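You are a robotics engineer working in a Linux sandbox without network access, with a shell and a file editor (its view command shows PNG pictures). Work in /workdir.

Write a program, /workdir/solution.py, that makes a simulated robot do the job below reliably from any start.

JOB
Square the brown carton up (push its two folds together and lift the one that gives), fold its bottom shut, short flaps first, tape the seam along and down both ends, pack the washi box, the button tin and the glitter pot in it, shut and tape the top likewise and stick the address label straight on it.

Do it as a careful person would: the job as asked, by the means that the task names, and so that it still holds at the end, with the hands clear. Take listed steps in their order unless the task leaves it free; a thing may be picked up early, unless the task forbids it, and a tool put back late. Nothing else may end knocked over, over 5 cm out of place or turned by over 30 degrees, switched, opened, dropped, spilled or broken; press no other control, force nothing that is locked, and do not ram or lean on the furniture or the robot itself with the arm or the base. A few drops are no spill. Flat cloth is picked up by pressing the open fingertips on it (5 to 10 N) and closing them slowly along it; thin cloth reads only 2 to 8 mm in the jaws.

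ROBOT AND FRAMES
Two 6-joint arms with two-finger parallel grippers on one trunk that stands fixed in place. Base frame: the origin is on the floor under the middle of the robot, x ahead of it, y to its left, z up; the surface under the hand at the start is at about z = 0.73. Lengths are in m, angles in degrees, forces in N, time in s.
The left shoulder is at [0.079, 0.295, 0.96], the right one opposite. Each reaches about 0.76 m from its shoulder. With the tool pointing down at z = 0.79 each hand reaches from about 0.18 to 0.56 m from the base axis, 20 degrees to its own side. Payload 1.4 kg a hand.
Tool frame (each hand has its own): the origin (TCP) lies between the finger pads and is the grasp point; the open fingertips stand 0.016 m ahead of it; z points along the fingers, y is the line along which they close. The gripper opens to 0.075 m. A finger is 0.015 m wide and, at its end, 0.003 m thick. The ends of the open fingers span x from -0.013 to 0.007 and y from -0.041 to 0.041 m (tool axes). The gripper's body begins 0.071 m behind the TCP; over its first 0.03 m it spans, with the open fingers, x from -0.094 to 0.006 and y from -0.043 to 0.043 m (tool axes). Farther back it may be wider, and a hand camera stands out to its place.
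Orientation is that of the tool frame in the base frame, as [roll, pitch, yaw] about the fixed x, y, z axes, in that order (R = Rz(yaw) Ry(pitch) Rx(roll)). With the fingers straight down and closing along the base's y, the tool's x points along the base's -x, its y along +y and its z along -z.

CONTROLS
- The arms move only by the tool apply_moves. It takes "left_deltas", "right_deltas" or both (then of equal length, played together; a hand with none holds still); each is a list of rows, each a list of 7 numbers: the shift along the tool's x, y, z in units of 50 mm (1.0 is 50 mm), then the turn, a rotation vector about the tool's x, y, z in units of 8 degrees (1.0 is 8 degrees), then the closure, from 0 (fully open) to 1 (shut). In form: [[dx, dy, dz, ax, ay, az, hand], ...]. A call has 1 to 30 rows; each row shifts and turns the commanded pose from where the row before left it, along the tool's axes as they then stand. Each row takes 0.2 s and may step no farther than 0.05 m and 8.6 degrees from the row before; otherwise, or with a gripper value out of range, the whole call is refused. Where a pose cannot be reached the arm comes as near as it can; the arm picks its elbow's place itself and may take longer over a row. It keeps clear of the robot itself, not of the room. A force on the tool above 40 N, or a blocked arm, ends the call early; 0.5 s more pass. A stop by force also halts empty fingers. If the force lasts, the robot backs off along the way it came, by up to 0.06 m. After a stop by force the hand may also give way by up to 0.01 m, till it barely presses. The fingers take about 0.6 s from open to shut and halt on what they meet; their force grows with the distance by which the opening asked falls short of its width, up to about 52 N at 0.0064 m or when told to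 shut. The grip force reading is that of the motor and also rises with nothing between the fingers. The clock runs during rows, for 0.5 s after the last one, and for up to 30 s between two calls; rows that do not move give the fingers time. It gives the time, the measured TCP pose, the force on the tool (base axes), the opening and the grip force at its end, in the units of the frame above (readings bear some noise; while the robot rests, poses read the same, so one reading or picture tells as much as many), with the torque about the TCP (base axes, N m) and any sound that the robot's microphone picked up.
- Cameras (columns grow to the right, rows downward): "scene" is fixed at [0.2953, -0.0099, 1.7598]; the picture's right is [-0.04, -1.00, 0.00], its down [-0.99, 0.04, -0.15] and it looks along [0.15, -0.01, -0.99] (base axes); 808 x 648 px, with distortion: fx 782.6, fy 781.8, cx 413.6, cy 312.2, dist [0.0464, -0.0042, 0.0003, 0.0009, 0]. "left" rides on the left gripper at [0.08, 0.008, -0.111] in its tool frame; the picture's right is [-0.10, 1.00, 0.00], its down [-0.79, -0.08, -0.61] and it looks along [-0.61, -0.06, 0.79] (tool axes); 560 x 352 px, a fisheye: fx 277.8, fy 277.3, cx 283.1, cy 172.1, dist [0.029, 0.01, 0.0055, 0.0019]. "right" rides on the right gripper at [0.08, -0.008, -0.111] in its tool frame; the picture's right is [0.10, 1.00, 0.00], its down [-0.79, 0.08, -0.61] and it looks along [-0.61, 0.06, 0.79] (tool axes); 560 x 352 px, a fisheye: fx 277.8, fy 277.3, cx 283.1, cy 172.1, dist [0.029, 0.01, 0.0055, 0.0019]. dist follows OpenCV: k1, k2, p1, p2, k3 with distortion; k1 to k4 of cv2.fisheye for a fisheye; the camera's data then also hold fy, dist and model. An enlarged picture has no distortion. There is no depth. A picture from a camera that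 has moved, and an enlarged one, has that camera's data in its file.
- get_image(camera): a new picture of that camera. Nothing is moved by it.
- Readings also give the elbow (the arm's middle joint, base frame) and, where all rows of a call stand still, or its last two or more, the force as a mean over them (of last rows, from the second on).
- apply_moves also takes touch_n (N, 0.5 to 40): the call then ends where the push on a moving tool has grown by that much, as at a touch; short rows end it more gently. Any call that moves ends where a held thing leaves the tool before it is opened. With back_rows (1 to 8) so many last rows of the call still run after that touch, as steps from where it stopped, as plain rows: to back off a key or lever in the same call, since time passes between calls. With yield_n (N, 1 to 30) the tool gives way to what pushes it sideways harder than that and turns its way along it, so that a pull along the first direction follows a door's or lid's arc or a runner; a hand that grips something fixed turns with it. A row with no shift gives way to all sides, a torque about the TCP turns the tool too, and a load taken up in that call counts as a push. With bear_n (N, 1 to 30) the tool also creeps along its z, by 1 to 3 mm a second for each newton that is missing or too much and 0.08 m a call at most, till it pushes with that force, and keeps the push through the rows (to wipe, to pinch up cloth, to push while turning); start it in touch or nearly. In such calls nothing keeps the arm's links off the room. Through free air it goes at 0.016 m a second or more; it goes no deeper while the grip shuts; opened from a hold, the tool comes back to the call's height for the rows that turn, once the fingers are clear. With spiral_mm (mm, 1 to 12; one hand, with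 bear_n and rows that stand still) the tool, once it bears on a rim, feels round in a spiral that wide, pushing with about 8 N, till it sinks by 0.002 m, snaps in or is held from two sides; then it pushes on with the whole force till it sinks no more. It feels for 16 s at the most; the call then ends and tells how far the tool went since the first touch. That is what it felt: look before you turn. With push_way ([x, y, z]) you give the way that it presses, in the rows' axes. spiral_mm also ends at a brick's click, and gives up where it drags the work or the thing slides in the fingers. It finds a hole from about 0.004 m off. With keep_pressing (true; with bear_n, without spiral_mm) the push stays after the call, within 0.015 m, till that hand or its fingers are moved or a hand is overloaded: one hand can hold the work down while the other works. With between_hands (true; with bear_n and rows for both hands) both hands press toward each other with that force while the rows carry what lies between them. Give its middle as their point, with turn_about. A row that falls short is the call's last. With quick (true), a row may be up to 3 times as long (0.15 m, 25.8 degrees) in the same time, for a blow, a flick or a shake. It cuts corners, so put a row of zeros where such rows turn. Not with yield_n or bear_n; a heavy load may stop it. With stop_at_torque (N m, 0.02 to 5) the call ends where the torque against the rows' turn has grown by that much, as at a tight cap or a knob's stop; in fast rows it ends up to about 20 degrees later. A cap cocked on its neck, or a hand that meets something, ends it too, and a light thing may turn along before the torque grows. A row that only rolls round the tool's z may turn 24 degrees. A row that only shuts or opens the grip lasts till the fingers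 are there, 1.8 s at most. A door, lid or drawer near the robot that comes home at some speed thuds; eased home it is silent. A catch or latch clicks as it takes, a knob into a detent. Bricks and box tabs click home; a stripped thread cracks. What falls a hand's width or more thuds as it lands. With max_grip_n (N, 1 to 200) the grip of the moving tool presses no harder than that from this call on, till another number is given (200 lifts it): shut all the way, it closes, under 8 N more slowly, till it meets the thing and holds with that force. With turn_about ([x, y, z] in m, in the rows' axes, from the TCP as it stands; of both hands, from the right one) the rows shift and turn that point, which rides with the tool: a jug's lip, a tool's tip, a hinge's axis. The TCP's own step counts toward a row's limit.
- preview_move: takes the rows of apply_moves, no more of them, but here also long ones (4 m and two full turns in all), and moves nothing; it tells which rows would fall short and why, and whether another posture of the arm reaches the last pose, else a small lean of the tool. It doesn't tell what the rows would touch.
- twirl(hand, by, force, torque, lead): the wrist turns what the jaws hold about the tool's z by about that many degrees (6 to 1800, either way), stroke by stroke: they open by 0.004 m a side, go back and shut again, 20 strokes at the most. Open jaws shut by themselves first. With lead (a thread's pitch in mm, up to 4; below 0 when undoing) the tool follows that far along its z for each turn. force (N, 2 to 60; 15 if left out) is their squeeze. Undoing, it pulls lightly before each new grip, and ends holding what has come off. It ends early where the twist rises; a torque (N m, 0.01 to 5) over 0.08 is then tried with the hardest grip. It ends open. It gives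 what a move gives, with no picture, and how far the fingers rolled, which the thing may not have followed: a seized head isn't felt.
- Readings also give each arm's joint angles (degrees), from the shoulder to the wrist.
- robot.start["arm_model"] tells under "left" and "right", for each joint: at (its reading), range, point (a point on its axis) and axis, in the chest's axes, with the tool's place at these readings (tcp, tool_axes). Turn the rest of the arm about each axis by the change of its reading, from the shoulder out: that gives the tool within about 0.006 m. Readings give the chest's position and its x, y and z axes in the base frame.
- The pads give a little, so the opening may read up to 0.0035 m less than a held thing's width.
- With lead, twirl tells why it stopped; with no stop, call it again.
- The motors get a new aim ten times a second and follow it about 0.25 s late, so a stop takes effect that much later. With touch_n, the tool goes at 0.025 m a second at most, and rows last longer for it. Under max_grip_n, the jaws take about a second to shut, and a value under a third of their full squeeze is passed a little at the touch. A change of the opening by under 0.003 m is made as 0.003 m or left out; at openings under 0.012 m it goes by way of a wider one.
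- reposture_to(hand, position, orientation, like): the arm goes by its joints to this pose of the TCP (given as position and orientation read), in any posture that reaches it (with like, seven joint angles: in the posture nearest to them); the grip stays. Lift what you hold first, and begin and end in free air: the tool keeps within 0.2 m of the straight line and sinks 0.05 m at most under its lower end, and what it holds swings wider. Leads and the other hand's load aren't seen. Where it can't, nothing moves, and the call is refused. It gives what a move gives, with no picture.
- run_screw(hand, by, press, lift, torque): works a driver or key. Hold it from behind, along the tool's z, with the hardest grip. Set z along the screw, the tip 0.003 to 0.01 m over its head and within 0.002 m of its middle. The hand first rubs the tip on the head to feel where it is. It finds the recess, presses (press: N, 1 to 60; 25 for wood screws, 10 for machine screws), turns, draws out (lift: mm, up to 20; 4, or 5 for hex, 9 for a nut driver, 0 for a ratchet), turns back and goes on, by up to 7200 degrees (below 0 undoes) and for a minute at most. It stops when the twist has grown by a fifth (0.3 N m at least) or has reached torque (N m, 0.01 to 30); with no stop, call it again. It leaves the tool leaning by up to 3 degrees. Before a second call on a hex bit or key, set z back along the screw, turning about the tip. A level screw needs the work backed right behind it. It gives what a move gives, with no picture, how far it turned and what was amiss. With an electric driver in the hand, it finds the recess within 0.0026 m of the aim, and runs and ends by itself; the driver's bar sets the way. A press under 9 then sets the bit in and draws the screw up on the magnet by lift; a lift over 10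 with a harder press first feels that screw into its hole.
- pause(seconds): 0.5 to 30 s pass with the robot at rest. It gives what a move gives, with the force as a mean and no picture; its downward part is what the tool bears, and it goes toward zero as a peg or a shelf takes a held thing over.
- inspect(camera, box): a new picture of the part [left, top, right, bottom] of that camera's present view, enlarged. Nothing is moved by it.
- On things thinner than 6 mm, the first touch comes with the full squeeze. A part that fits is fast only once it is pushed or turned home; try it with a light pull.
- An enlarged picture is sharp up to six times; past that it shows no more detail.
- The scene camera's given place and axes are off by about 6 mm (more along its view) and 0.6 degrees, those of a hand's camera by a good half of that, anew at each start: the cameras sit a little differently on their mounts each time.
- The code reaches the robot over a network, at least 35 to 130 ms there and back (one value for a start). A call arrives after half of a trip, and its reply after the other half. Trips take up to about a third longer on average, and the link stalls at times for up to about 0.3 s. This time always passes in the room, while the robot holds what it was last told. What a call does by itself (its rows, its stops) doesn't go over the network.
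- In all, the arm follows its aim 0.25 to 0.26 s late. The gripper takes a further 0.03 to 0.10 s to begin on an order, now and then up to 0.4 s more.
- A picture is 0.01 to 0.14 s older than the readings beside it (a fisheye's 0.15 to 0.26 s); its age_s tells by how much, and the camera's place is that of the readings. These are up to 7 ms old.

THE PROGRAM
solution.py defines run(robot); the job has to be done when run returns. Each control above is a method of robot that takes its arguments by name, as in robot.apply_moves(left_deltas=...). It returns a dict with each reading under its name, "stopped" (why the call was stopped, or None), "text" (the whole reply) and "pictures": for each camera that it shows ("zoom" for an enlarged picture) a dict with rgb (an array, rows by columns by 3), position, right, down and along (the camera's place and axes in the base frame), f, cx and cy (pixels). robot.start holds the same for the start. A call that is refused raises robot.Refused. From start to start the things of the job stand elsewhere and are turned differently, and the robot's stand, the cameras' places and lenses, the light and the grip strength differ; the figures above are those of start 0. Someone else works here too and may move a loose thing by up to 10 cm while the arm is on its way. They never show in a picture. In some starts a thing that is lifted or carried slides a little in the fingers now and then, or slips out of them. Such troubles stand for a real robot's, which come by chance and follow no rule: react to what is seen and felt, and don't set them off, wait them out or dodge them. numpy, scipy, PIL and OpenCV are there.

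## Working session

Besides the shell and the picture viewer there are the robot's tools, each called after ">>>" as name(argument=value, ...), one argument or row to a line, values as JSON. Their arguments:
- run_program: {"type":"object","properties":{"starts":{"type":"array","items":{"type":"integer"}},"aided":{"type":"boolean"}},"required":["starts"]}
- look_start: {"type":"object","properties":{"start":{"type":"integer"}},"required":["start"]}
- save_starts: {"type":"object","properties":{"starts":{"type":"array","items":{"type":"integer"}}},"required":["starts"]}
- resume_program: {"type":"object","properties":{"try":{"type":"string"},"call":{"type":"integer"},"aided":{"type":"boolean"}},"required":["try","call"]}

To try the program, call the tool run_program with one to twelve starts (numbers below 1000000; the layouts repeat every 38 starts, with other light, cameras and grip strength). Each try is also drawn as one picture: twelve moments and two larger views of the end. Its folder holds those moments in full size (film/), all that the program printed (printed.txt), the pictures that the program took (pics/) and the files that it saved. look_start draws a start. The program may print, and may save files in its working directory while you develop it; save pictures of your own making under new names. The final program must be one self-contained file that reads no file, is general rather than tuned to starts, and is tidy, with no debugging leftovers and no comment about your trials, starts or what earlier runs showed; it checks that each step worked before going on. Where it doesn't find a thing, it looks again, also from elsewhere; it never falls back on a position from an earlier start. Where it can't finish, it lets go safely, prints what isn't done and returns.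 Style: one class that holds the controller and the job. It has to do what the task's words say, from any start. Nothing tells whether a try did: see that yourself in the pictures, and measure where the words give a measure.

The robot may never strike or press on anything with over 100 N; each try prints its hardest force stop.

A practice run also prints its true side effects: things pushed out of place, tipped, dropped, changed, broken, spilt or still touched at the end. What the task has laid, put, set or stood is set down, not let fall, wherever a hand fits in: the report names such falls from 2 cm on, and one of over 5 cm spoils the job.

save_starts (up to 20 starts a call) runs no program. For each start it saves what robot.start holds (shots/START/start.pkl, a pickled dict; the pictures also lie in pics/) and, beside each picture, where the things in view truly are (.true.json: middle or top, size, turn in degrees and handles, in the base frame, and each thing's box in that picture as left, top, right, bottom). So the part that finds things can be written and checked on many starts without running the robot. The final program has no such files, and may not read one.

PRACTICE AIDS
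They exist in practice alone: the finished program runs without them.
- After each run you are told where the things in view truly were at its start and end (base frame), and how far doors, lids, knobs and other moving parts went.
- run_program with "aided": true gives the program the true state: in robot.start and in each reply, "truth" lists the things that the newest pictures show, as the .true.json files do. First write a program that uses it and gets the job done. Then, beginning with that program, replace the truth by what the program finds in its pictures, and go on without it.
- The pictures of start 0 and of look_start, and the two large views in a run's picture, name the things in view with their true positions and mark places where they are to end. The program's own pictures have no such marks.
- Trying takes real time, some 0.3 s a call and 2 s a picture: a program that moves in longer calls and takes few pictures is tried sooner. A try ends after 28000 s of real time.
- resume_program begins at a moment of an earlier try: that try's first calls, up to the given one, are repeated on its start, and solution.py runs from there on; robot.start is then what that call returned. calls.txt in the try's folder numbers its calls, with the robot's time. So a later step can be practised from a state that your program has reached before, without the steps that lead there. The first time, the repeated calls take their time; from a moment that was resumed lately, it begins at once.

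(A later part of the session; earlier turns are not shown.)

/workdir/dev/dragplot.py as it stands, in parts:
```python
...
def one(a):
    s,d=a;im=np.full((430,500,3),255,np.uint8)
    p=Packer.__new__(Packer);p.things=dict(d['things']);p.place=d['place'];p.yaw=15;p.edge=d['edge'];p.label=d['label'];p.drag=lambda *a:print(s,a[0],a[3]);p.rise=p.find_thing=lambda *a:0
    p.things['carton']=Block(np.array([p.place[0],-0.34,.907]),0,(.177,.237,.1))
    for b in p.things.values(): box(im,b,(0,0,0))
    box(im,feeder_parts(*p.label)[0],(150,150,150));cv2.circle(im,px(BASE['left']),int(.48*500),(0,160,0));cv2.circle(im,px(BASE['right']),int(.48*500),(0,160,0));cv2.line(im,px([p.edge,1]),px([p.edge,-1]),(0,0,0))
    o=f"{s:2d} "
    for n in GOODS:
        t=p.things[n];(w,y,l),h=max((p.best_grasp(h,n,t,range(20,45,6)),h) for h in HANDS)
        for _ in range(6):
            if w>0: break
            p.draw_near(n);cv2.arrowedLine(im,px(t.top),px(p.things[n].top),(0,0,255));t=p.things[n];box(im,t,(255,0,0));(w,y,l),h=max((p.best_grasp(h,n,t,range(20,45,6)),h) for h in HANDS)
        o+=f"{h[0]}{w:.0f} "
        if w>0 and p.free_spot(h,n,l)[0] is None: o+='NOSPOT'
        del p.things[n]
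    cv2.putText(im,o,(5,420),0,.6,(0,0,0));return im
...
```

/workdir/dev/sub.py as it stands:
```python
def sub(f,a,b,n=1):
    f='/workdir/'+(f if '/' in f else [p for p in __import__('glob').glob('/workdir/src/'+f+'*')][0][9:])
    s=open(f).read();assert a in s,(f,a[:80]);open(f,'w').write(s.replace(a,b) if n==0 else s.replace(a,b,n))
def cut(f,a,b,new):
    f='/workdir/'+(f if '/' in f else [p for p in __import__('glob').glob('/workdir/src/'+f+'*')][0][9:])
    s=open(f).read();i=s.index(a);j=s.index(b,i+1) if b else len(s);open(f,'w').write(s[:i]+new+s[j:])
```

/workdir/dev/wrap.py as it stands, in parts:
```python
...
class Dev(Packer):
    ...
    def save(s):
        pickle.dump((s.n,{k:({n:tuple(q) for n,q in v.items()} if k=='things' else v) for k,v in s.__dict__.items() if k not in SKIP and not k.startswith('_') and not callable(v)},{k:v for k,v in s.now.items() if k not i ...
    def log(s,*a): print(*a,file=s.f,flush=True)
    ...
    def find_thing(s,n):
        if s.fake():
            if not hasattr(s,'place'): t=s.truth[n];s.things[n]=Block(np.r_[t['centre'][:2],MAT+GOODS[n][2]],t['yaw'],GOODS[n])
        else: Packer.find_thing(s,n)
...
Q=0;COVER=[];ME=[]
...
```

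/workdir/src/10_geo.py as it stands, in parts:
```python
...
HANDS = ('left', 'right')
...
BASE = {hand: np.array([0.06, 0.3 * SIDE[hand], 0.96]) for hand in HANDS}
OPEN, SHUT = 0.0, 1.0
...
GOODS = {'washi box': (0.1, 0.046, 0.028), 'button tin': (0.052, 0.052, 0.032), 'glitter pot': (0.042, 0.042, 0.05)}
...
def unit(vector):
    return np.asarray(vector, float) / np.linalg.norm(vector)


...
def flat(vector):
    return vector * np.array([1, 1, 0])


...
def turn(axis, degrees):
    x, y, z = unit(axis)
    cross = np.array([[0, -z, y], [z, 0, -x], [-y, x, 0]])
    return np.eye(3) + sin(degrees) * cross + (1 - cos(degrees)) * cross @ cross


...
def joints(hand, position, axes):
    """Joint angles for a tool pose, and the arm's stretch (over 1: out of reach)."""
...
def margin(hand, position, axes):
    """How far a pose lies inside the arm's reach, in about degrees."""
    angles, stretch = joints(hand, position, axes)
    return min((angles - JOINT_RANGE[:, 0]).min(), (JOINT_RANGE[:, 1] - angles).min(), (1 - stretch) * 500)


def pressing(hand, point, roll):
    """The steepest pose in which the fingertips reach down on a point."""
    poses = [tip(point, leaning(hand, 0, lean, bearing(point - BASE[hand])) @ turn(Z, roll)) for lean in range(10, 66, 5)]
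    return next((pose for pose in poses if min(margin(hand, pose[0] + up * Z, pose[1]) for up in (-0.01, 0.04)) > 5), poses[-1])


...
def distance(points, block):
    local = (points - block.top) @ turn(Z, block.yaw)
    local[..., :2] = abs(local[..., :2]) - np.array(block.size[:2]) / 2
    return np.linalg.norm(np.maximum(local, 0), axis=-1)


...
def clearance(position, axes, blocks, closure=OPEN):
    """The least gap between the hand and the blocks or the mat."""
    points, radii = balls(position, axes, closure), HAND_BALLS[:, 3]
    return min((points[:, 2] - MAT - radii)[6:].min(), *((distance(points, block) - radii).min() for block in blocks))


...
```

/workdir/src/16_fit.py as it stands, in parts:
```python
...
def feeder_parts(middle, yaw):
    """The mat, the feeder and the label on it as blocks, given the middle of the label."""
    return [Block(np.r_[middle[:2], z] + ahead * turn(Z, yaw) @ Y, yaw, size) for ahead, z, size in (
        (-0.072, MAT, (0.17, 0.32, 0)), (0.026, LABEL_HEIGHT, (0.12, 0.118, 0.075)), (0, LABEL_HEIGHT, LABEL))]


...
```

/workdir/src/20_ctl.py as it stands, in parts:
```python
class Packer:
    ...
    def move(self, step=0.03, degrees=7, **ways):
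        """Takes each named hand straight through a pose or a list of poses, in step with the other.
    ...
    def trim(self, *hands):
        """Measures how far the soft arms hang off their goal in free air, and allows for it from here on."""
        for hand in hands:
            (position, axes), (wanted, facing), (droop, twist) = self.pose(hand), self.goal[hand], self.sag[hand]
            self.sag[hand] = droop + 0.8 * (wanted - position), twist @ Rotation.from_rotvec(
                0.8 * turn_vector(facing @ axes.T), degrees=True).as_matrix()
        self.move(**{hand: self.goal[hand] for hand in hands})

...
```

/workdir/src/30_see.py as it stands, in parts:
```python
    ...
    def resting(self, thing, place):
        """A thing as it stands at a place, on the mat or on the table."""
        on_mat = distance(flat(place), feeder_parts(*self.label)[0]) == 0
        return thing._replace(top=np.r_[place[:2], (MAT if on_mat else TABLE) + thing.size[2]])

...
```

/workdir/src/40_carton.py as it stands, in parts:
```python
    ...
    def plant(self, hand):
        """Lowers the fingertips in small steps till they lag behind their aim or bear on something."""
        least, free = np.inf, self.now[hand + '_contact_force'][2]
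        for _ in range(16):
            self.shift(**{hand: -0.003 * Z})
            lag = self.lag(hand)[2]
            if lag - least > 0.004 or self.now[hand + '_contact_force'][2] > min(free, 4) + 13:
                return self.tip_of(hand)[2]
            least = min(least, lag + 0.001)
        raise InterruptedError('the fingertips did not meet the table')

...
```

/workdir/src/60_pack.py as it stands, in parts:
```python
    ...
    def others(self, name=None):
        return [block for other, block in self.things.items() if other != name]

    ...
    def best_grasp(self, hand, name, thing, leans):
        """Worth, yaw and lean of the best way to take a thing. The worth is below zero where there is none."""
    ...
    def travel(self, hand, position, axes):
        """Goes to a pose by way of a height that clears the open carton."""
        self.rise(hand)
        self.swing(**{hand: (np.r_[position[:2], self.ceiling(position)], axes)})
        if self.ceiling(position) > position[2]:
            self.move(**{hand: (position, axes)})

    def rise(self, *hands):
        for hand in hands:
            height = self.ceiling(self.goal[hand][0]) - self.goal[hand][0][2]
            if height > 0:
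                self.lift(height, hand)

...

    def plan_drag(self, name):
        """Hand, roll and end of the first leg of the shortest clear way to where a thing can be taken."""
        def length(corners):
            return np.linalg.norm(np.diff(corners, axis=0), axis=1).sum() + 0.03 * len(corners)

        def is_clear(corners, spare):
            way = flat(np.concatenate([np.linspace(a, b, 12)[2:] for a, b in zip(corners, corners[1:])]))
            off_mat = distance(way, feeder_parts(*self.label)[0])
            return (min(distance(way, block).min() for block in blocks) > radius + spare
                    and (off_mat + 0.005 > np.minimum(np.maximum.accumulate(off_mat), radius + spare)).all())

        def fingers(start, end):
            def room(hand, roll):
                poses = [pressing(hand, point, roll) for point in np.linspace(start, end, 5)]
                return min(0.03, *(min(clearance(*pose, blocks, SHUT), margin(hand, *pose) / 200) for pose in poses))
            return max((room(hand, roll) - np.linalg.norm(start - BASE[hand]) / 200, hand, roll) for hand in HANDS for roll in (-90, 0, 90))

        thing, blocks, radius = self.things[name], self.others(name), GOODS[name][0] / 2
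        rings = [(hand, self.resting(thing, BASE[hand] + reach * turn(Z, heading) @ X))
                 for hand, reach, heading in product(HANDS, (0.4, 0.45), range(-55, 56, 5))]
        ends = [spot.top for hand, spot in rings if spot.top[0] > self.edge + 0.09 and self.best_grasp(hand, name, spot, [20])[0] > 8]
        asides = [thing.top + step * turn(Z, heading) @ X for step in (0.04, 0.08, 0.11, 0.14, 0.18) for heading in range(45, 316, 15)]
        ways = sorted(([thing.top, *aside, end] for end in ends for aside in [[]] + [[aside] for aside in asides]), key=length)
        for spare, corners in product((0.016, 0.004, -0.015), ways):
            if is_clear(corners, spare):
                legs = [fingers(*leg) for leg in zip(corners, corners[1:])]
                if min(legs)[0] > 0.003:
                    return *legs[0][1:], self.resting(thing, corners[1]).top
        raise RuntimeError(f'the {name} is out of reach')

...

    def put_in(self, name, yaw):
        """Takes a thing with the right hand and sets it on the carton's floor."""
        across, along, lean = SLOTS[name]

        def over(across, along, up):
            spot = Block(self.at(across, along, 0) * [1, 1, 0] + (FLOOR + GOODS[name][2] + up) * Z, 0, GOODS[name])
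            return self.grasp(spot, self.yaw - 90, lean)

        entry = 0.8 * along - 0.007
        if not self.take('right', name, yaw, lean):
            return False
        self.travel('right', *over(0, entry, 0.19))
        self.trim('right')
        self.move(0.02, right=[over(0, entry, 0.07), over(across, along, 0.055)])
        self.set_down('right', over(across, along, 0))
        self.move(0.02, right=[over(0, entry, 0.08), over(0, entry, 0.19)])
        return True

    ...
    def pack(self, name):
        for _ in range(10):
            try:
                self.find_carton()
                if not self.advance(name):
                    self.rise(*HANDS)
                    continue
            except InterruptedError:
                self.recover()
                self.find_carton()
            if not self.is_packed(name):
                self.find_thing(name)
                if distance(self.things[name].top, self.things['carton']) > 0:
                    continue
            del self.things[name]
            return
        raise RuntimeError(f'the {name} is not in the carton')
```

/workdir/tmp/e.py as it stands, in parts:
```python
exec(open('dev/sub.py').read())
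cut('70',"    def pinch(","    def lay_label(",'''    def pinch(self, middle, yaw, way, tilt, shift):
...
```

```bash
cd /workdir && export OMP_NUM_THREADS=1 && python3 - <<'E'
exec(open('dev/sub.py').read())
cut('60','    def plan_drag','    def put_in','''    def nudging(self, hand, roll, thing, start, end):
        """Poses in which the shut fingers come down behind a thing and push it from one place to another."""
        way = unit(flat(end - start))
        extent = thing.size[0] / 2 if thing.size[0] == thing.size[1] else 0.5 / max(abs(way @ turn(Z, thing.yaw)) / thing.size)
        points = np.linspace(start - (extent + 0.03) * way, end - (extent + 0.012) * way, 5) - 0.007 * Z
        poses = [pressing(hand, point + 0.012 * unit(point - BASE[hand]), roll) for point in points]
        return [(point + 0.005 * flat(axes[:, 0]), axes) for point, (_, axes) in zip(points, poses)]

    def plan_nudge(self, name):
        """Hand and poses for the first stretch of the shortest clear way to where a thing can be taken."""
        def length(corners):
            return np.linalg.norm(np.diff(corners, axis=0), axis=1).sum() + 0.03 * len(corners)

        def is_clear(corners, spare):
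            way = flat(np.concatenate([np.linspace(a, b, 12)[2:] for a, b in zip(corners, corners[1:])]))
            off_mat = distance(way, feeder_parts(*self.label)[0])
            return (min(distance(way, block).min() for block in blocks) > radius + spare
                    and (off_mat + 0.005 > np.minimum(np.maximum.accumulate(off_mat), radius + spare)).all())

        def fingers(start, end):
            def room(hand, roll):
                poses = self.nudging(hand, roll, thing, start, end)
                return min(0.02, *(min(clearance(*pose, blocks, SHUT), margin(hand, *pose) / 200, (pose[1][:, 0] @ way + 0.45) / 20)
                                   for pose in poses)) - np.linalg.norm(start - BASE[hand]) / 200, hand, poses

            way = unit(end - start)
            end = start + min(np.linalg.norm(end - start), 0.08) * way
            return max((room(hand, roll) for hand in HANDS for roll in (-90, 90, 0)), key=lambda choice: choice[0])

        thing, blocks, radius = self.things[name], self.others(name), GOODS[name][0] / 2
        rings = [(hand, self.resting(thing, BASE[hand] + reach * turn(Z, heading) @ X))
                 for hand, reach, heading in product(HANDS, (0.4, 0.45), range(-55, 56, 5))]
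        ends = [spot.top for hand, spot in rings if spot.top[0] > self.edge + 0.09 and self.best_grasp(hand, name, spot, [20])[0] > 8]
        asides = [thing.top + step * turn(Z, heading) @ X for step in (0.04, 0.08, 0.11, 0.14, 0.18) for heading in range(45, 316, 15)]
        ways = sorted(([thing.top, *aside, end] for end in ends for aside in [[]] + [[aside] for aside in asides]), key=length)
        for spare, corners in product((0.016, 0.004, -0.015, -0.04), ways):
            if is_clear(corners, spare):
                legs = [fingers(*leg) for leg in zip(corners, corners[1:])]
                if all(room > 0.002 for room, _, _ in legs):
                    return legs[0][1:]
        raise RuntimeError(f'the {name} is out of reach')

    def draw_near(self, name):
        """Pushes a thing that no hand can take a stretch nearer."""
        hand, poses = self.plan_nudge(name)
        self.closure[hand] = SHUT
        self.travel(hand, poses[0][0] + 0.04 * Z, poses[0][1])
        self.trim(hand)
        self.move(0.008, **{hand: poses})
        self.rise(hand)
        self.find_thing(name)

''')
sub('60',"for _ in range(10):\n            try:","for _ in range(16):\n            try:")
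s=open('dev/dragplot.py').read()
s=s.replace("p.draw_near(n);","h,Q=p.plan_nudge(n);v=flat(Q[-1][0]-Q[0][0]);p.things[n]=p.resting(t,t.top+v-.018*unit(v));o+=h[0].upper()+str(round(joints(h,*Q[0])[0][5]/90));").replace('range(6)','range(9)')
open('dev/dragplot.py','w').write(s)
E
time python3 dev/dragplot.py 3 4 23 27 30 33 35 28 34| tr '\n' ';'; python3 -c "
from PIL import Image
i=Image.open('tmp/m.png');i.resize((i.width*2//3,i.height*2//3),Image.LANCZOS).save('tmp/m.png')"
echo == 41; dev/sm 097_start41 | head -20;  dev/lg2 097_start41 34 75 140 | grep -v "inspect\|plant\|pause"
```

```text
== 41
 label [548 87] 135 0.58 err [9 -5 0] 0.2
 carton L [488 -205] 12 2 [0 0 0 0] err [10 -6] 0.1
 eye [11 -8 0] edge 0.3560000000000002
 label [538 95] 135 0.58 err [-1 3 0] 0.3
 thing glitte scene [588 211] 0.58 err [-1 4 0] 
 thing washi scene [681 242] 0.83 err [0 7 0] 1 
 thing button scene [653 148] 0.75 err [0 5 0] 
 gun flat [443 -556] -17 err [-4 -5 0] 0 0
 gun flat [450 -551] -19 err [3 0 0] -2 0
 gun flat [453 -549] -19 err [6 2 0] -2 0
 gun flat [394 -652] 26 err [-5 4 0] -1 0
 carton L [477 -197] 12 2 [0 0 0 0] err [-1 2] 0.1
 carton L [477 -198] 10 2 [0 0 0 0] err [-1 2] -0.2
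 carton L [487 -206] 15 2 [0 0 0 0] err [-1 1] -0.1
 carton L [492 -199] 17 2 [0 0 0 0] err [0 3] -0.1
176 304 square_up:mo l [472 -107 913] e [16 -32 54] [-5 -3 0] F [-6 8 8] o 0 m 54 stopped in row 11 (left hand): the force on the tool passed its limit at 47 N (the readi
176 304 square_up:mo r [543 -269 846] e [56 -89 -2] [-12 -13 1] F [-1 -8 0] o 0 m 16 stopped in row 11 (left hand): the force on the tool passed its limit at 47 N (the re
 trouble squaring the carton stopped in row 11 (left hand): the force on the tool passed its limit 
 recover
 carton L [476 -148] 11 13 [0 0 0 0] err [0 3] -0.3
34 55 grip_gun:gr r [496 -564 737] e [4 -1 0] [-1 0 0] F [0 0 3] o 22 m 66 
35 57 take_gun:sh r [497 -568 784] e [5 -5 -3] [-1 0 0] F [0 0 -7] o 22 m 63 
36 59 skim:mo r [438 -637 787] e [-1 -4 4] [-1 1 -2] F [1 0 -3] o 22 m 38 
37 60 lay_gun:tr r [438 -633 783] e [0 0 0] [0 0 1] F [-5 7 -3] o 22 m 37 
38 61 lay_gun:mo r [439 -630 745] e [1 3 2] [1 0 1] F [0 0 -2] o 22 m 44 
39 63 lay_gun:mo r [442 -630 737] e [4 3 0] [1 -2 2] F [-4 5 1] o 22 m 44 
40 64 lay_gun:gr r [441 -630 736] e [3 3 -2] [1 -1 2] F [-6 5 3] o 75 m 44 
41 66 lay_gun:sh r [443 -630 851] e [5 3 -7] [1 -1 2] F [-1 2 -3] o 75 m 23 
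42 66 rise:li r [444 -631 879] e [6 2 -6] [1 -1 2] F [2 0 -1] o 75 m 17 
43 67 travel:sw r [438 -629 883] e [0 4 -2] [1 0 1] F [0 0 -2] o 75 m 17 
44 68 travel:mo r [436 -628 867] e [-2 5 -1] [1 0 1] F [6 -7 0] o 75 m 21 
46 get_image right
gun flat [394 -652] 26 err [-5 4 0] -1 0
47 76 park:sw r [10 -593 1039] e [2 3 -1] [1 0 2] F [0 -2 2] o 75 m 32 
carton L [477 -197] 12 2 [0 0 0 0] err [-1 2] 0.1
49 80 slide_fla:sw l [441 -170 895] e [2 -6 5] [-1 -1 -1] F [-4 5 -2] o 0 m 6 
49 80 slide_fla:sw r [482 -391 890] e [-6 -1 0] [0 1 -1] F [-5 2 -1] o 0 m 34 
50 82 slide_fla:mo l [436 -162 767] e [-4 2 2] [0 0 -1] F [-6 7 2] o 0 m 7 
50 82 slide_fla:mo r [485 -390 768] e [-3 -1 3] [0 1 -1] F [-3 1 2] o 0 m 58 
51 83 slide_fla:tr l [441 -166 763] e [2 -2 -2] [0 0 0] F [4 -5 -2] o 0 m 6 
51 83 slide_fla:tr r [487 -389 765] e [-1 0 0] [0 0 0] F [-3 1 2] o 0 m 58 
52 84 slide_fla:mo l [441 -165 754] e [1 0 2] [0 0 0] F [1 -1 2] o 0 m 7 
52 84 slide_fla:mo r [488 -390 753] e [0 -1 1] [0 0 0] F [0 0 2] o 0 m 61 
wall 2 B [0,0,0,0] T [0,0,0,0] [0.437,-0.209,0.813] -78.0 0
wall 2 B [0,0,0,0] T [0,0,0,0] [0.437,-0.209,0.814] -78.0 0
63 94 slide_fla:mo l [443 -164 744] e [3 -6 -1] [-1 -1 0] F [3 -4 12] o 0 m 4 
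63 94 slide_fla:mo r [464 -392 740] e [24 -5 1] [-1 -5 0] F [6 0 6] o 0 m 67 
wall 2 B [0,0,0,0] T [0,0,0,0] [0.437,-0.208,0.813] -79.0 0
64 96 slide_fla:sh l [442 -162 745] e [6 -11 -1] [-2 -1 0] F [5 -6 11] o 0 m 10 
64 96 slide_fla:sh r [442 -389 740] e [26 -6 1] [-1 -6 0] F [6 -2 6] o 0 m 60 
wall 2 B [0,0,0,0] T [0,0,0,0] [0.437,-0.208,0.813] -80.0 0
65 97 slide_fla:li l [441 -158 861] e [4 -6 -5] [-1 0 0] F [1 0 -2] o 0 m 6 
65 97 slide_fla:li r [424 -384 856] e [8 -1 -4] [-1 -1 0] F [0 0 -2] o 0 m 48 
wall 2 B [0,0,0,0] T [0,0,0,0] [0.436,-0.208,0.813] -80.0 0
66 101 park:sw l [282 286 1041] e [2 -2 1] [0 0 1] F [2 -2 2] o 0 m 25 
66 101 park:sw r [8 -597 1040] e [0 -2 0] [-1 0 1] F [-1 -2 0] o 0 m 32 
carton L [477 -198] 10 2 [0 0 0 0] err [-1 2] -0.2
68 105 stop_fold:sw l [421 -70 884] e [-9 3 -6] [2 1 -2] F [-4 3 0] o 0 m 58 
69 106 stop_fold:mo l [425 -71 758] e [-5 2 0] [1 1 0] F [-1 -1 2] o 0 m 58 
70 107 stop_fold:tr l [432 -74 759] e [2 -1 1] [0 0 0] F [0 1 3] o 0 m 58 
71 108 stop_fold:sh l [431 -74 749] e [1 -1 1] [0 0 0] F [0 0 3] o 0 m 58 multiprocessing.pool.RemoteTraceback: 
"""
Traceback (most recent call last):
  File "/workdir/dev/dragplot.py", line 18, in one
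    h,Q=p.plan_nudge(n);v=flat(Q[-1][0]-Q[0][0]);p.things[n]=p.resting(t,t.top+v-.018*unit(v));o+=h[0].upper()+str(round(joints(h,*Q[0])[0][5]/90));cv2.arrowedLine(im,px(t.top),px(p.things[n].top),(0,0,255));t=p.things[n];box(im,t,(255,0,0));(w,y,l),h=max((p.best_grasp(h,n,t,range(20,45,6)),h) for h in HANDS)
        ~~~~~~~~~~~~^^^
  File "<string>", line 877, in plan_nudge
RuntimeError: the washi box is out of reach
"""

The above exception was the direct cause of the following exception:

Traceback (most recent call last):
  File "/workdir/dev/dragplot.py", line 24, in <module>
    I=Pool(2).map(one,[a for a in layouts() if a[0] in L]);I+=[I[0]*0]*(-len(I)%3)
RuntimeError: the washi box is out of reach

real	1m38.447s
user	2m55.045s
sys	0m0.195s
```

```bash
cd /workdir && dev/lg2 097_start41 76 178 125 | grep -v "inspect\|plant\|pause\|:tr \|park\|:sw " | sed 's/ B \[.*T \[[^]]*\]//' | awk '!/^wall/ || $0!=l {print} /^wall/{l=$0}' | cut -c1-100 | head -90
```

```text
79 118 open_tube:mo r [498 -484 761] e [-3 1 3] [-1 1 0] F [-7 5 2] o 0 m 9 
81 120 open_tube:sh r [502 -486 745] e [0 0 1] [0 0 0] F [0 1 3] o 0 m 8 
89 127 catch_fol:mo r [510 -495 742] e [7 0 1] [1 -1 0] F [-6 2 1] o 0 m 3 
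90 128 catch_fol:sh r [501 -487 737] e [-1 3 -4] [2 0 0] F [7 -4 -1] o 0 m 6 
92 130 catch_fol:sh r [502 -486 740] e [0 0 -1] [0 0 1] F [9 -4 -2] o 0 m 10 
94 134 catch_fol:sh r [499 -449 740] e [7 -16 -1] [-4 -2 1] F [7 -8 -1] o 0 m 30 
wall 2 [0.439,-0.188,0.813] -81.0 0
95 139 raise_fol:mo l [440 -93 742] e [5 -15 12] [-4 -1 -1] F [0 -1 2] o 0 m 57 
95 139 raise_fol:mo r [493 -391 849] e [2 11 0] [3 0 0] F [2 -1 -3] o 0 m 14 
wall 2 [0.447,-0.218,0.814] -75.0 0
96 142 square_up:mo r [470 -284 889] e [0 -7 -6] [-2 0 1] F [6 -2 0] o 0 m 10 
97 146 square_up:mo l [456 -175 942] e [5 -7 7] [-2 -2 -1] F [-4 5 0] o 0 m 45 
98 148 square_up:mo l [442 -157 882] e [-9 12 -22] [3 3 0] F [-2 0 2] o 0 m 55 
99 151 square_up:mo l [432 -71 853] e [-2 0 -6] [0 1 0] F [3 -4 0] o 0 m 59 
99 151 square_up:mo r [453 -192 843] e [1 -12 -6] [-3 -1 1] F [7 -1 0] o 0 m 32 
101 169 square_up:mo l [454 -177 903] e [2 0 -2] [-1 -1 -1] F [-4 6 -1] o 0 m 49 
101 169 square_up:mo r [476 -292 892] e [5 -7 -3] [-3 -1 0] F [-7 3 -1] o 0 m 8 
102 170 square_up:mo l [459 -186 962] e [5 -4 6] [-2 -2 0] F [-5 7 -3] o 0 m 27 
102 170 square_up:mo r [475 -300 942] e [2 -3 -3] [-2 -1 0] F [0 1 -2] o 0 m 5 
carton L [487 -206] 15 2 [0 0 0 0] err [-1 1] -0.1
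106 180 stop_fold:mo l [421 -75 757] e [-6 2 -1] [1 1 -1] F [0 0 2] o 0 m 53 
108 181 stop_fold:sh l [428 -78 749] e [1 -2 1] [0 0 0] F [0 0 2] o 0 m 53 
115 191 open_tube:mo r [536 -486 760] e [-1 3 2] [0 0 0] F [-8 3 1] o 0 m 5 
117 193 open_tube:sh r [537 -489 746] e [0 0 2] [0 0 0] F [-1 0 1] o 0 m 4 
124 199 catch_fol:mo r [537 -498 740] e [-3 1 -1] [0 1 0] F [4 -1 0] o 0 m 7 
125 200 catch_fol:sh r [534 -493 737] e [-5 1 -5] [1 1 0] F [9 -4 -1] o 0 m 10 
127 201 catch_fol:sh r [536 -490 740] e [-1 0 -2] [0 0 0] F [9 -4 -2] o 0 m 13 
129 206 catch_fol:sh r [521 -431 744] e [1 -5 2] [-1 0 0] F [7 -2 -2] o 0 m 40 
wall 2 [0.443,-0.191,0.814] -77.0 0
130 207 catch_fol:mo r [546 -505 746] e [6 -6 7] [-2 -1 -1] F [-8 3 0] o 0 m 6 
wall 2 [0.443,-0.191,0.813] -77.0 0
131 208 catch_fol:sh r [538 -497 742] e [0 -3 2] [-1 0 0] F [9 -3 -1] o 0 m 9 
133 210 catch_fol:sh r [536 -490 739] e [-1 0 0] [0 0 0] F [9 -3 -1] o 0 m 13 
135 214 catch_fol:sh r [533 -443 742] e [12 -15 2] [-3 -3 1] F [9 -7 -2] o 0 m 40 
wall 2 [0.446,-0.19,0.813] -75.0 0
136 220 raise_fol:mo l [437 -97 744] e [5 -16 11] [-4 -1 0] F [-3 3 2] o 0 m 52 
136 220 raise_fol:mo r [521 -384 847] e [0 13 0] [3 -1 1] F [8 -2 0] o 0 m 23 
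wall 2 [0.452,-0.214,0.813] -73.0 0
137 222 square_up:mo r [496 -280 891] e [8 -6 -3] [-1 -3 1] F [-9 2 -2] o 0 m 3 
138 226 square_up:mo l [466 -175 941] e [6 -7 6] [-2 -2 -1] F [-4 5 -1] o 0 m 41 
139 228 square_up:mo l [449 -156 881] e [-10 12 -24] [4 2 0] F [-1 0 1] o 0 m 51 
140 231 square_up:mo l [434 -74 854] e [0 -2 -6] [0 0 1] F [3 -4 -1] o 0 m 54 
140 231 square_up:mo r [466 -188 843] e [4 -9 -4] [-2 -1 1] F [7 0 0] o 0 m 25 
142 249 square_up:mo l [463 -175 903] e [1 1 -3] [0 -1 0] F [-4 7 -1] o 0 m 45 
142 249 square_up:mo r [495 -287 893] e [5 -5 -1] [-2 -1 0] F [-2 0 1] o 0 m 6 
143 251 square_up:mo l [468 -187 962] e [5 -6 6] [-2 -2 0] F [-5 8 -2] o 0 m 22 
143 251 square_up:mo r [498 -296 942] e [5 -2 -2] [-1 -1 1] F [-1 1 -2] o 0 m 4 
carton L [492 -199] 17 2 [0 0 0 0] err [0 3] -0.1
147 260 stop_fold:mo l [449 -75 757] e [-6 2 -1] [1 1 0] F [0 0 2] o 0 m 53 
149 262 stop_fold:sh l [455 -78 748] e [0 -1 0] [0 0 0] F [-3 3 3] o 0 m 53 
156 272 open_tube:mo r [570 -470 762] e [-5 4 4] [1 0 1] F [-2 0 2] o 0 m 7 
158 274 open_tube:sh r [574 -475 743] e [-1 0 -1] [0 0 0] F [-4 1 1] o 0 m 6 
166 281 catch_fol:mo r [575 -483 738] e [-3 0 -2] [-1 -1 -1] F [4 -2 1] o 0 m 7 
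167 281 catch_fol:sh r [580 -484 739] e [4 -5 -1] [-1 -1 -1] F [-7 3 2] o 0 m 3 
169 283 catch_fol:sh r [575 -477 740] e [1 -3 0] [-1 0 0] F [-3 2 2] o 0 m 4 
171 287 catch_fol:sh r [566 -441 735] e [6 -16 -5] [-3 -1 1] F [9 -8 -2] o 0 m 35 
wall 2 [0.45,-0.2,0.814] -72.0 0
172 292 raise_fol:mo l [462 -88 739] e [3 -5 6] [-1 -1 0] F [-10 12 13] o 0 m 52 
172 292 raise_fol:mo r [557 -393 845] e [4 3 -3] [1 -1 1] F [8 -6 1] o 0 m 27 
wall 50 [0.456,-0.203,0.814] -72.0 0
173 295 square_up:mo r [519 -283 884] e [3 -8 -10] [-2 -1 1] F [-7 0 1] o 0 m 4 
wall 68 [0.445,-0.168,0.849] -72.0 22
174 299 square_up:mo l [490 -179 943] e [6 -9 8] [-2 -2 -1] F [-4 5 -1] o 0 m 24 
wall 42 [0.434,-0.123,0.856] -75.0 28
175 301 square_up:mo l [491 -184 913] e [7 -15 7] [-4 -2 0] F [-1 0 6] o 0 m 36 
wall 20 [0.427,-0.101,0.862] -75.0 36
176 304 square_up:mo l [472 -107 913] e [16 -32 54] [-5 -3 0] F [-6 8 8] o 0 m 54 stopped in row 11 
176 304 square_up:mo r [543 -269 846] e [56 -89 -2] [-12 -13 1] F [-1 -8 0] o 0 m 16 stopped in row 
wall 62 [0.446,-0.14,0.845] -70.0 19
trouble squaring the carton stopped in row 11 (left hand): the force on the tool passed its limit 
recover
177 305 recover:li l [471 -106 960] e [-1 0 -13] [1 1 0] F [0 2 -3] o 0 m 52 
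177 305 recover:li r [540 -261 908] e [-3 8 2] [1 1 1] F [-7 1 -1] o 0 m 4 
wall 42 [0.434,-0.11,0.861] -70.0 34
wall 42 [0.435,-0.159,0.813] -79.0 0
```

View /workdir/runs/097_start41/film.png

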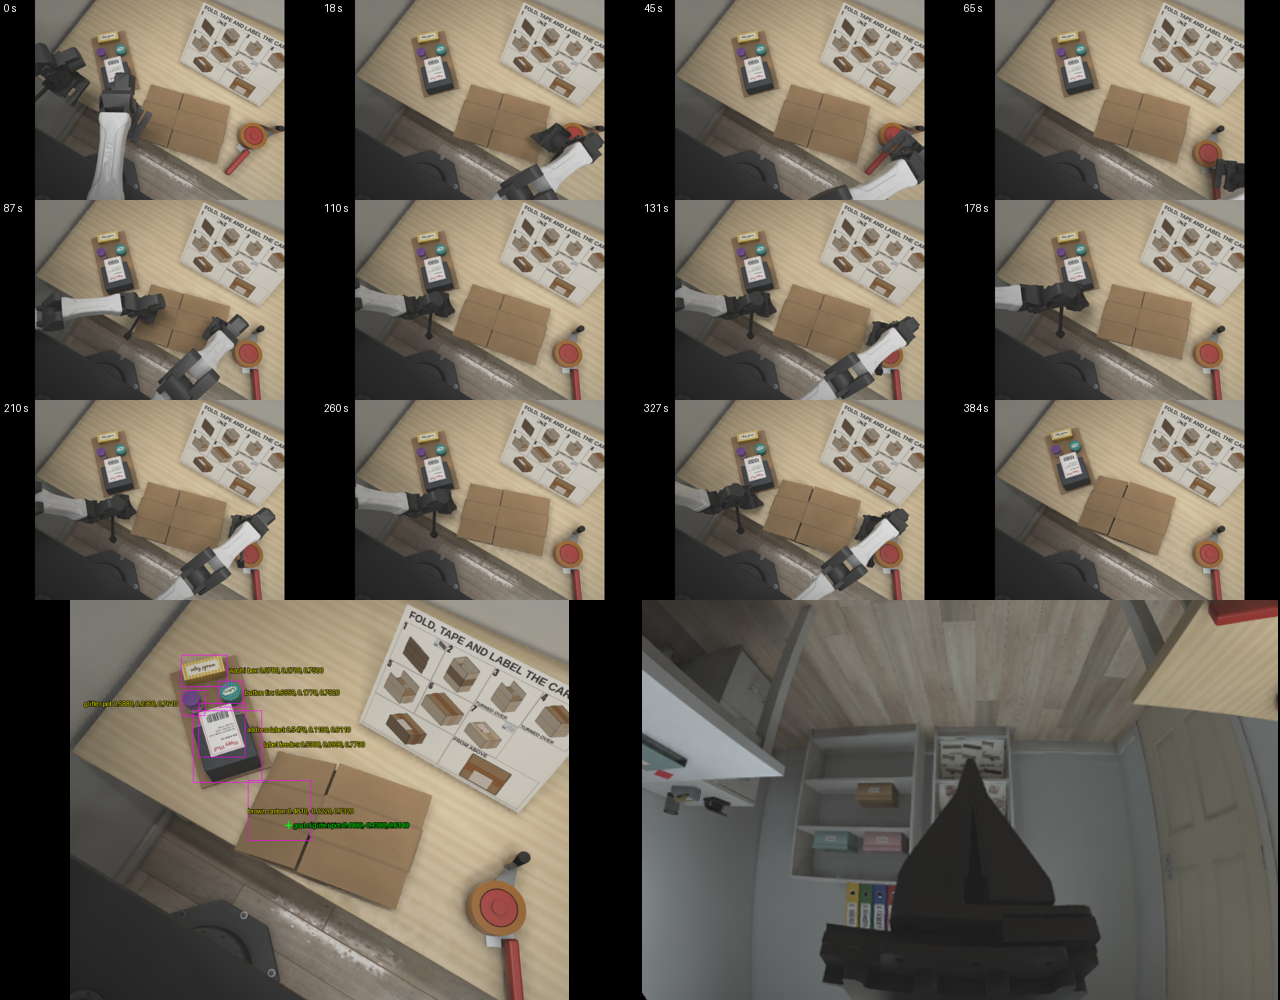

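```bash
cd /workdir && cat > dev/sq.py <<'E'
import re,glob,sys
N=lambda s:[int(x) for x in re.findall(r'-?\d+',s)]
for f in sorted(glob.glob(f'/workdir/runs/{sys.argv[1]}/log.txt')):
    L=open(f).read().split('\n');o=[];pl=None;sl=''
    for i,l in enumerate(L):
        B=[N(b) for b in re.findall(r'\[([^\]]*)\]',l)]
        if 'plant:sh r' in l: pl=B[0][2]
        if 'slide_fla:sh r' in l and not sl: sl=f'drag lag {B[1][:2]}'
        if 'raise_fol:mo r' in l and 'catch_fol' in ''.join(L[i-3:i]) and pl:
            c=[N(b) for b in re.findall(r'\[([^\]]*)\]',[x for x in L[i-3:i] if 'catch_fol' in x][-1])]
            le=[N(b) for b in re.findall(r'\[([^\]]*)\]',L[i-1])]
            w=L[i+1].split()[1] if 'wall' in L[i+1] else '=';w2=L[i+3].split() if 'square_up' in L[i+2] and 'wall' in L[i+3] else None
            o.append(f"h{c[0][2]-pl} L{le[1][1]} R{B[1][1]} w{w}"+(f">{w2[1]}/{w2[-1]}" if w2 else ''))
    if o: print(f.split('/')[-2].replace('_start','/'),sl,' | '.join(o))
E
python3 dev/sq.py '0[789]*'
```

```text
076/13 drag lag [-20, -20] h9 L-3 R-2 w45>97/1
076/5 drag lag [28, 4] h9 L-4 R-5 w42>97/1
077/0 drag lag [26, 4] h9 L-3 R-2 w45>96/1
077/13 drag lag [-68, -24] h10 L-3 R-25 w20 | h10 L-4 R-3 w46>97/1
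077/22 drag lag [22, 8] h9 L-2 R-1 w45>95/1
077/5 drag lag [-35, 33] h10 L-4 R-5 w42>96/1
081/0 drag lag [16, 7] h10 L-3 R-2 w44>96/1
081/12 drag lag [-2, 14] h4 L-2 R-7 w42>78/0 | h1 L-27 R17 w62>81/11
081/13 drag lag [-57, -22] h10 L-3 R0 w47>106/1
081/18 drag lag [13, 11] h10 L-3 R-2 w45>73/0
081/22 drag lag [11, 10] h9 L-2 R0 w45>95/1
081/5 drag lag [-48, 32] h9 L-2 R-1 w45>101/1
085/0 drag lag [14, 7] h10 L-3 R-2 w45>96/1
085/12 drag lag [0, 15] h4 L-2 R-2 w46
085/13 drag lag [-57, -25] h9 L-2 R-1 w46 | h9 L-1 R3 w48>69/20 | h3 L0 R-3 w56 | h3 L-1 R-5 w54
085/18 drag lag [15, 9] h11 L-2 R-1 w45 | h10 L-4 R4 w48 | h10 L-3 R3 w46 | h5 L-2 R7 w47
085/22 drag lag [10, 7] h10 L-3 R-1 w45>95/1
085/5 drag lag [-38, 30] h10 L-2 R-3 w43
086/12 drag lag [-3, 15] h8 L-7 R-5 w46>95/0
086/13 drag lag [-56, -25] h9 L-6 R-5 w45>98/1
086/31 drag lag [24, 0] h10 L-3 R-2 w44>85/0
086/5 drag lag [-45, 35] h10 L-7 R-6 w44>97/1
087/1 drag lag [-5, 6] h10 L-2 R-1 w45>96/1
087/12 drag lag [2, 14] h4 L-7 R-5 w45>95/0
087/18 drag lag [20, 8] h9 L-3 R-1 w45>95/1
087/26 drag lag [17, 11] h10 L-2 R-2 w45>97/1
087/31 drag lag [26, 2] h3 L0 R-25 w2 | h4 L-3 R-7 w41>84/0
087/7 drag lag [24, 0] h9 L-4 R-3 w45>96/1
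089/1 drag lag [-8, 7] h10 L-2 R0 w45>94/1
089/7 drag lag [25, 6] h9 L-8 R-59 w3 | h11 L-7 R-30 w2 | h10 L-3 R-30 w2 | h11 L-2 R-28 w2 | h10 L-12 R-8 w41>82/0
089/9 drag lag [26, -12] h10 L-4 R-3 w45>95/1
090/0 drag lag [18, 9] h10 L-3 R-2 w45>96/1
090/15 drag lag [6, 0] h9 L-6 R-6 w44>98/1
090/9 drag lag [23, -12] h9 L-2 R-1 w45>94/1
091/0 drag lag [12, 5] h10 L-3 R-2 w45>96/1
091/15 drag lag [3, -1] h7 L-2 R-2 w46>97/2
091/9 drag lag [21, -10] h9 L-2 R-2 w45>95/1
093/9 drag lag [22, -8] h8 L-2 R-4 w44>96/1
095/9  h9 L-5 R2 w47>62/23
097/41 drag lag [26, -6] h11 L-15 R11 w2 | h12 L-16 R13 w2 | h7 L-5 R3 w50>68/22 | h33 L-14 R12 w19
097/61 drag lag [25, -1] h7 L-5 R-52 w2 | h9 L-2 R-47 w3 | h8 L-10 R-2 w45>96/1
097/65 drag lag [23, -5] h5 L-5 R-9 w39>95/0
097/66 drag lag [32, -10] h7 L-3 R-51 w2 | h10 L-2 R-47 w3 | h10 L-3 R-3 w44>88/0
097/68 drag lag [8, 9] h3 L-2 R-1 w44>95/1
097/71 drag lag [20, 3] h11 L-2 R0 w46>98/1
097/73 drag lag [20, 0] h11 L-2 R1 w46>95/1
```

```bash
cd /workdir && python3 - <<'E'
import re,glob
N=lambda s:[int(x) for x in re.findall(r'-?\d+',s)]
for f in sorted(glob.glob('/workdir/runs/0[89]*/log.txt')):
    L=open(f).read().split('\n');o=[];k=0
    for i,l in enumerate(L):
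        B=[N(b) for b in re.findall(r'\[([^\]]*)\]',l)]
        if 'stop_fold' in l or 'catch_fol' in l: break
        if l.strip().startswith('carton L'): n=N(l);c=f'({n[0]},{n[1]},{n[2]})';o=o+[c] if k else [c]
        if 'slide_fla:sh' in l: k=1;o.append(f'{B[1][0]},{B[1][1]}F{B[3][2]}')
    if k: print(f.split('/')[-2].replace('_start','/'),*o)
E
```

```text
081/0 (469,-69,8) 17,7F18 16,7F6 (472,-149,0)
081/12 (431,-199,1) -10,13F22 -2,14F13 (432,-200,1)
081/13 (431,-196,-7) -7,-22F11 -57,-22F35 (463,-161,1)
081/18 (514,-129,-9) 21,7F14 13,11F8 (472,-170,-1)
081/22 (483,-97,-1) 19,19F20 11,10F8 (471,-149,0)
081/5 (414,-173,-16) 12,19F23 -48,32F25 (392,-167,3)
085/0 (469,-68,7) 13,6F16 14,7F7 (471,-150,0)
085/12 (432,-198,1) -11,16F23 0,15F13 (432,-199,1)
085/13 (430,-196,-7) -11,-22F14 -57,-25F32 (459,-165,0)
085/18 (513,-129,-9) 24,11F12 15,9F8 (477,-167,-2)
085/22 (482,-97,-1) 18,19F18 10,7F8 (474,-146,0)
085/5 (417,-173,-16) 9,7F20 -38,30F23 (387,-167,5)
086/12 (432,-198,1) -10,16F24 -3,15F14 (432,-200,1)
086/13 (431,-196,-7) -12,-24F14 -56,-25F31 (459,-165,1)
086/18 (514,-128,-9) 24,11F15 15,10F8 (474,-169,-1) (474,-168,-1) (474,-169,-1) (474,-169,-1) (474,-169,-1)
086/31 (526,-192,-4) 19,3F10 24,0F8 (474,-208,0)
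086/5 (417,-173,-16) 10,22F24 -45,35F29 (391,-168,3)
087/1 (340,-101,3) -36,8F23 -5,6F16 (451,-161,-4)
087/12 (431,-198,1) -9,14F22 2,14F11 (432,-199,1)
087/18 (514,-129,-9) 23,4F12 20,8F8 (452,-169,-1)
087/26 (465,-46,-1) 21,6F16 17,11F9 (452,-146,1)
087/31 (526,-193,-4) 15,-3F8 26,2F9 (470,-207,-1)
087/7 (501,-195,-2) 21,-1F9 24,0F9 (455,-208,1)
089/1 (339,-102,3) -30,7F20 -8,7F15 (442,-153,-3)
089/7 (499,-195,-2) 14,-10F5 25,6F10 (463,-204,-2)
089/9 (480,-176,1) 14,-15F7 26,-12F9 (478,-174,0)
090/0 (470,-69,7) 15,8F16 18,9F9 (461,-152,0)
090/15 (433,-148,0) 0,0F17 6,0F20 (433,-150,0)
090/9 (479,-176,1) 14,-17F7 23,-12F14 (477,-173,1)
091/0 (469,-69,7) 20,6F17 12,5F5 (463,-148,0)
091/15 (433,-149,0) 2,-3F18 3,-1F15 (433,-148,0)
091/9 (480,-175,0) 13,-13F9 21,-10F10 (478,-173,1)
093/9 (478,-173,1) 12,-13F9 22,-8F10 (477,-172,0)
097/41 (477,-197,12) 6,-11F11 26,-6F6 (477,-198,10)
097/61 (482,-197,0) 22,-1F10 25,-1F9 (444,-211,0)
097/65 (494,-195,10) 19,-2F11 23,-5F8 (447,-210,1)
097/66 (468,-140,23) 9,-11F12 32,-10F8 (463,-153,4)
097/68 (485,-67,-18) 23,11F16 8,9F10 (452,-207,1)
097/71 (477,-91,14) 7,27F23 20,3F8 (473,-147,5)
097/73 (432,-109,27) -3,7F19 20,0F4 (455,-145,5)
```

```bash
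cd /workdir && echo == 71; grep -E "carton|wall|square_up|stand_up:gr|pause" runs/097_start71/log.txt | sed 's/\[ */[/g; s/  */ /g; s/-999/?/g; s/ T \[[^]]*\]//; s/ B \[[^]]*\] \[/ [/' | sed -n '/square_up/,$p' | cut -c1-80 | grep -v "square_up" | awk '!/wall/ || $2!=l {print} /wall/{l=$2}' | head -40; echo == 61; dev/sm 097_start61 "^ (carton|trouble|recover)|stopped|leant" 130 | tail -24
```

```text
== 71
 wall 98 [0.437,-0.142,0.815] -85.0 1
 wall 96 [0.436,-0.141,0.813] -85.0 0
 wall 135 [0.437,-0.147,0.813] -85.0 0
144 pause 15
 wall 98 [0.439,-0.148,0.813] -85.0 0
 wall 93 [0.439,-0.148,0.813] -85.0 0
 carton L [480 -148] 5 94 [0 0 0 0] err [-1 -4] -0.2
154 247 stand_up:gr r [406 -140 911] e [7 3 15] [1 -4 -1] F [0 0 2] o 3 m 23 
 wall 90 [0.446,-0.142,0.814] -88.0 0
 wall 87 [0.445,-0.137,0.909] -92.0 84
157 257 stand_up:gr r [541 -145 948] e [-1 5 4] [2 -1 -1] F [-2 0 0] o 37 m 8 
 carton B [456 -140] -2 88 [0 0 82 0] err [-1 -1] 1.1
 wall 81 [0.465,-0.084,0.901] -35.0 90
 carton B [471 -91] 55 82 [-2 0 0 -2] err [7 1] 3.2
 wall 67 [0.451,-0.068,0.903] -36.0 90
 wall 66 [0.481,-0.118,0.901] -65.0 90
 carton B [485 -149] 25 66 [-2 0 -2 -2] err [17 -17] 8.3
 wall 63 [0.487,-0.112,0.901] -56.0 90
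 wall 64 [0.492,-0.112,0.901] -60.0 90
 carton B [499 -145] 30 64 [0 0 -2 -2] err [20 -17] 9.1
 wall 61 [0.498,-0.108,0.901] -50.0 90
 wall 65 [0.496,-0.113,0.901] -55.0 90
 carton B [506 -142] 35 66 [0 0 86 -2] err [20 -12] 8.3
 wall 64 [0.497,-0.11,0.901] -49.0 90
 carton B [496 -145] 33 65 [0 0 0 -2] err [20 -15] 8.6
 wall 61 [0.489,-0.11,0.901] -48.0 90
 wall 66 [0.483,-0.116,0.901] -57.0 90
 carton B [492 -146] 33 66 [0 0 86 -2] err [20 -14] 8.0
 wall 63 [0.487,-0.111,0.901] -49.0 90
 wall 64 [0.483,-0.112,0.901] -56.0 90
 carton B [492 -144] 34 65 [-2 0 -2 -2] err [22 -15] 9.0
 wall 62 [0.486,-0.108,0.901] -48.0 90
 wall 66 [0.485,-0.117,0.901] -56.0 90
 carton B [494 -146] 34 67 [0 0 86 -2] err [19 -12] 8.2
 wall 63 [0.487,-0.112,0.901] -50.0 90
 wall 65 [0.485,-0.113,0.901] -56.0 90
 carton B [494 -143] 34 66 [0 0 86 -2] err [20 -13] 8.5
== 61
 carton L [474 -195] 0 2 [0 0 0 0] err [-10 0] -0.4
 carton L [482 -197] 0 2 [0 0 0 0] err [-2 -2] -0.4
 carton L [444 -211] 0 2 [0 0 0 0] err [-3 -2] -0.1
100 132 raise_fol:mo l [446 -87 745] e [1 -5 12] [-2 0 -1] F [-1 1 4] o 0 m 67 stopped in row 7 (left hand): the force on the tool
100 132 raise_fol:mo r [455 -462 738] e [11 -52 -111] [-2 -3 1] F [6 -6 0] o 0 m 11 stopped in row 7 (left hand): the force on the
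 trouble squaring the carton stopped in row 7 (left hand): the force on the tool passed its limit a
 recover
 carton L [450 -195] 1 2 [0 0 0 0] err [-2 -2] -0.8
134 172 raise_fol:mo l [420 -59 742] e [-2 -2 6] [-1 0 -1] F [0 6 8] o 0 m 61 stopped in row 10 (left hand): the force on the tool
134 172 raise_fol:mo r [448 -434 739] e [17 -47 -109] [-1 -4 0] F [-3 -1 0] o 0 m 17 stopped in row 10 (left hand): the force on t
 trouble squaring the carton stopped in row 10 (left hand): the force on the tool passed its limit 
 recover
 carton L [460 -160] 0 2 [0 0 0 0] err [-2 -3] -0.5
 carton L [441 -193] -14 93 [0 0 0 0] err [-1 -1] -0.6
 carton B [435 -188] -6 81 [2 -2 0 2] err [5 -13] 3.4
 carton B [439 -192] -8 88 [62 66 -2 -2] err [-2 -5] -0.3
 carton B [502 -212] -14 88 [86 88 54 22] err [-3 -5] 0.1
 carton B [445 -213] 8 88 [88 88 52 22] err [-1 -6] -0.5
 carton B [506 -218] 16 88 [88 88 54 26] err [-1 -6] -0.3
 carton B [450 -210] 9 89 [86 88 52 26] err [-1 -3] -0.0
 carton B [506 -211] 14 88 [88 88 52 26] err [-1 -6] -0.4
 carton B [450 -212] 10 88 [86 88 54 26] err [-1 -5] -0.1
 carton B [507 -214] 16 88 [86 88 54 26] err [-1 -5] -0.1
 recover
```

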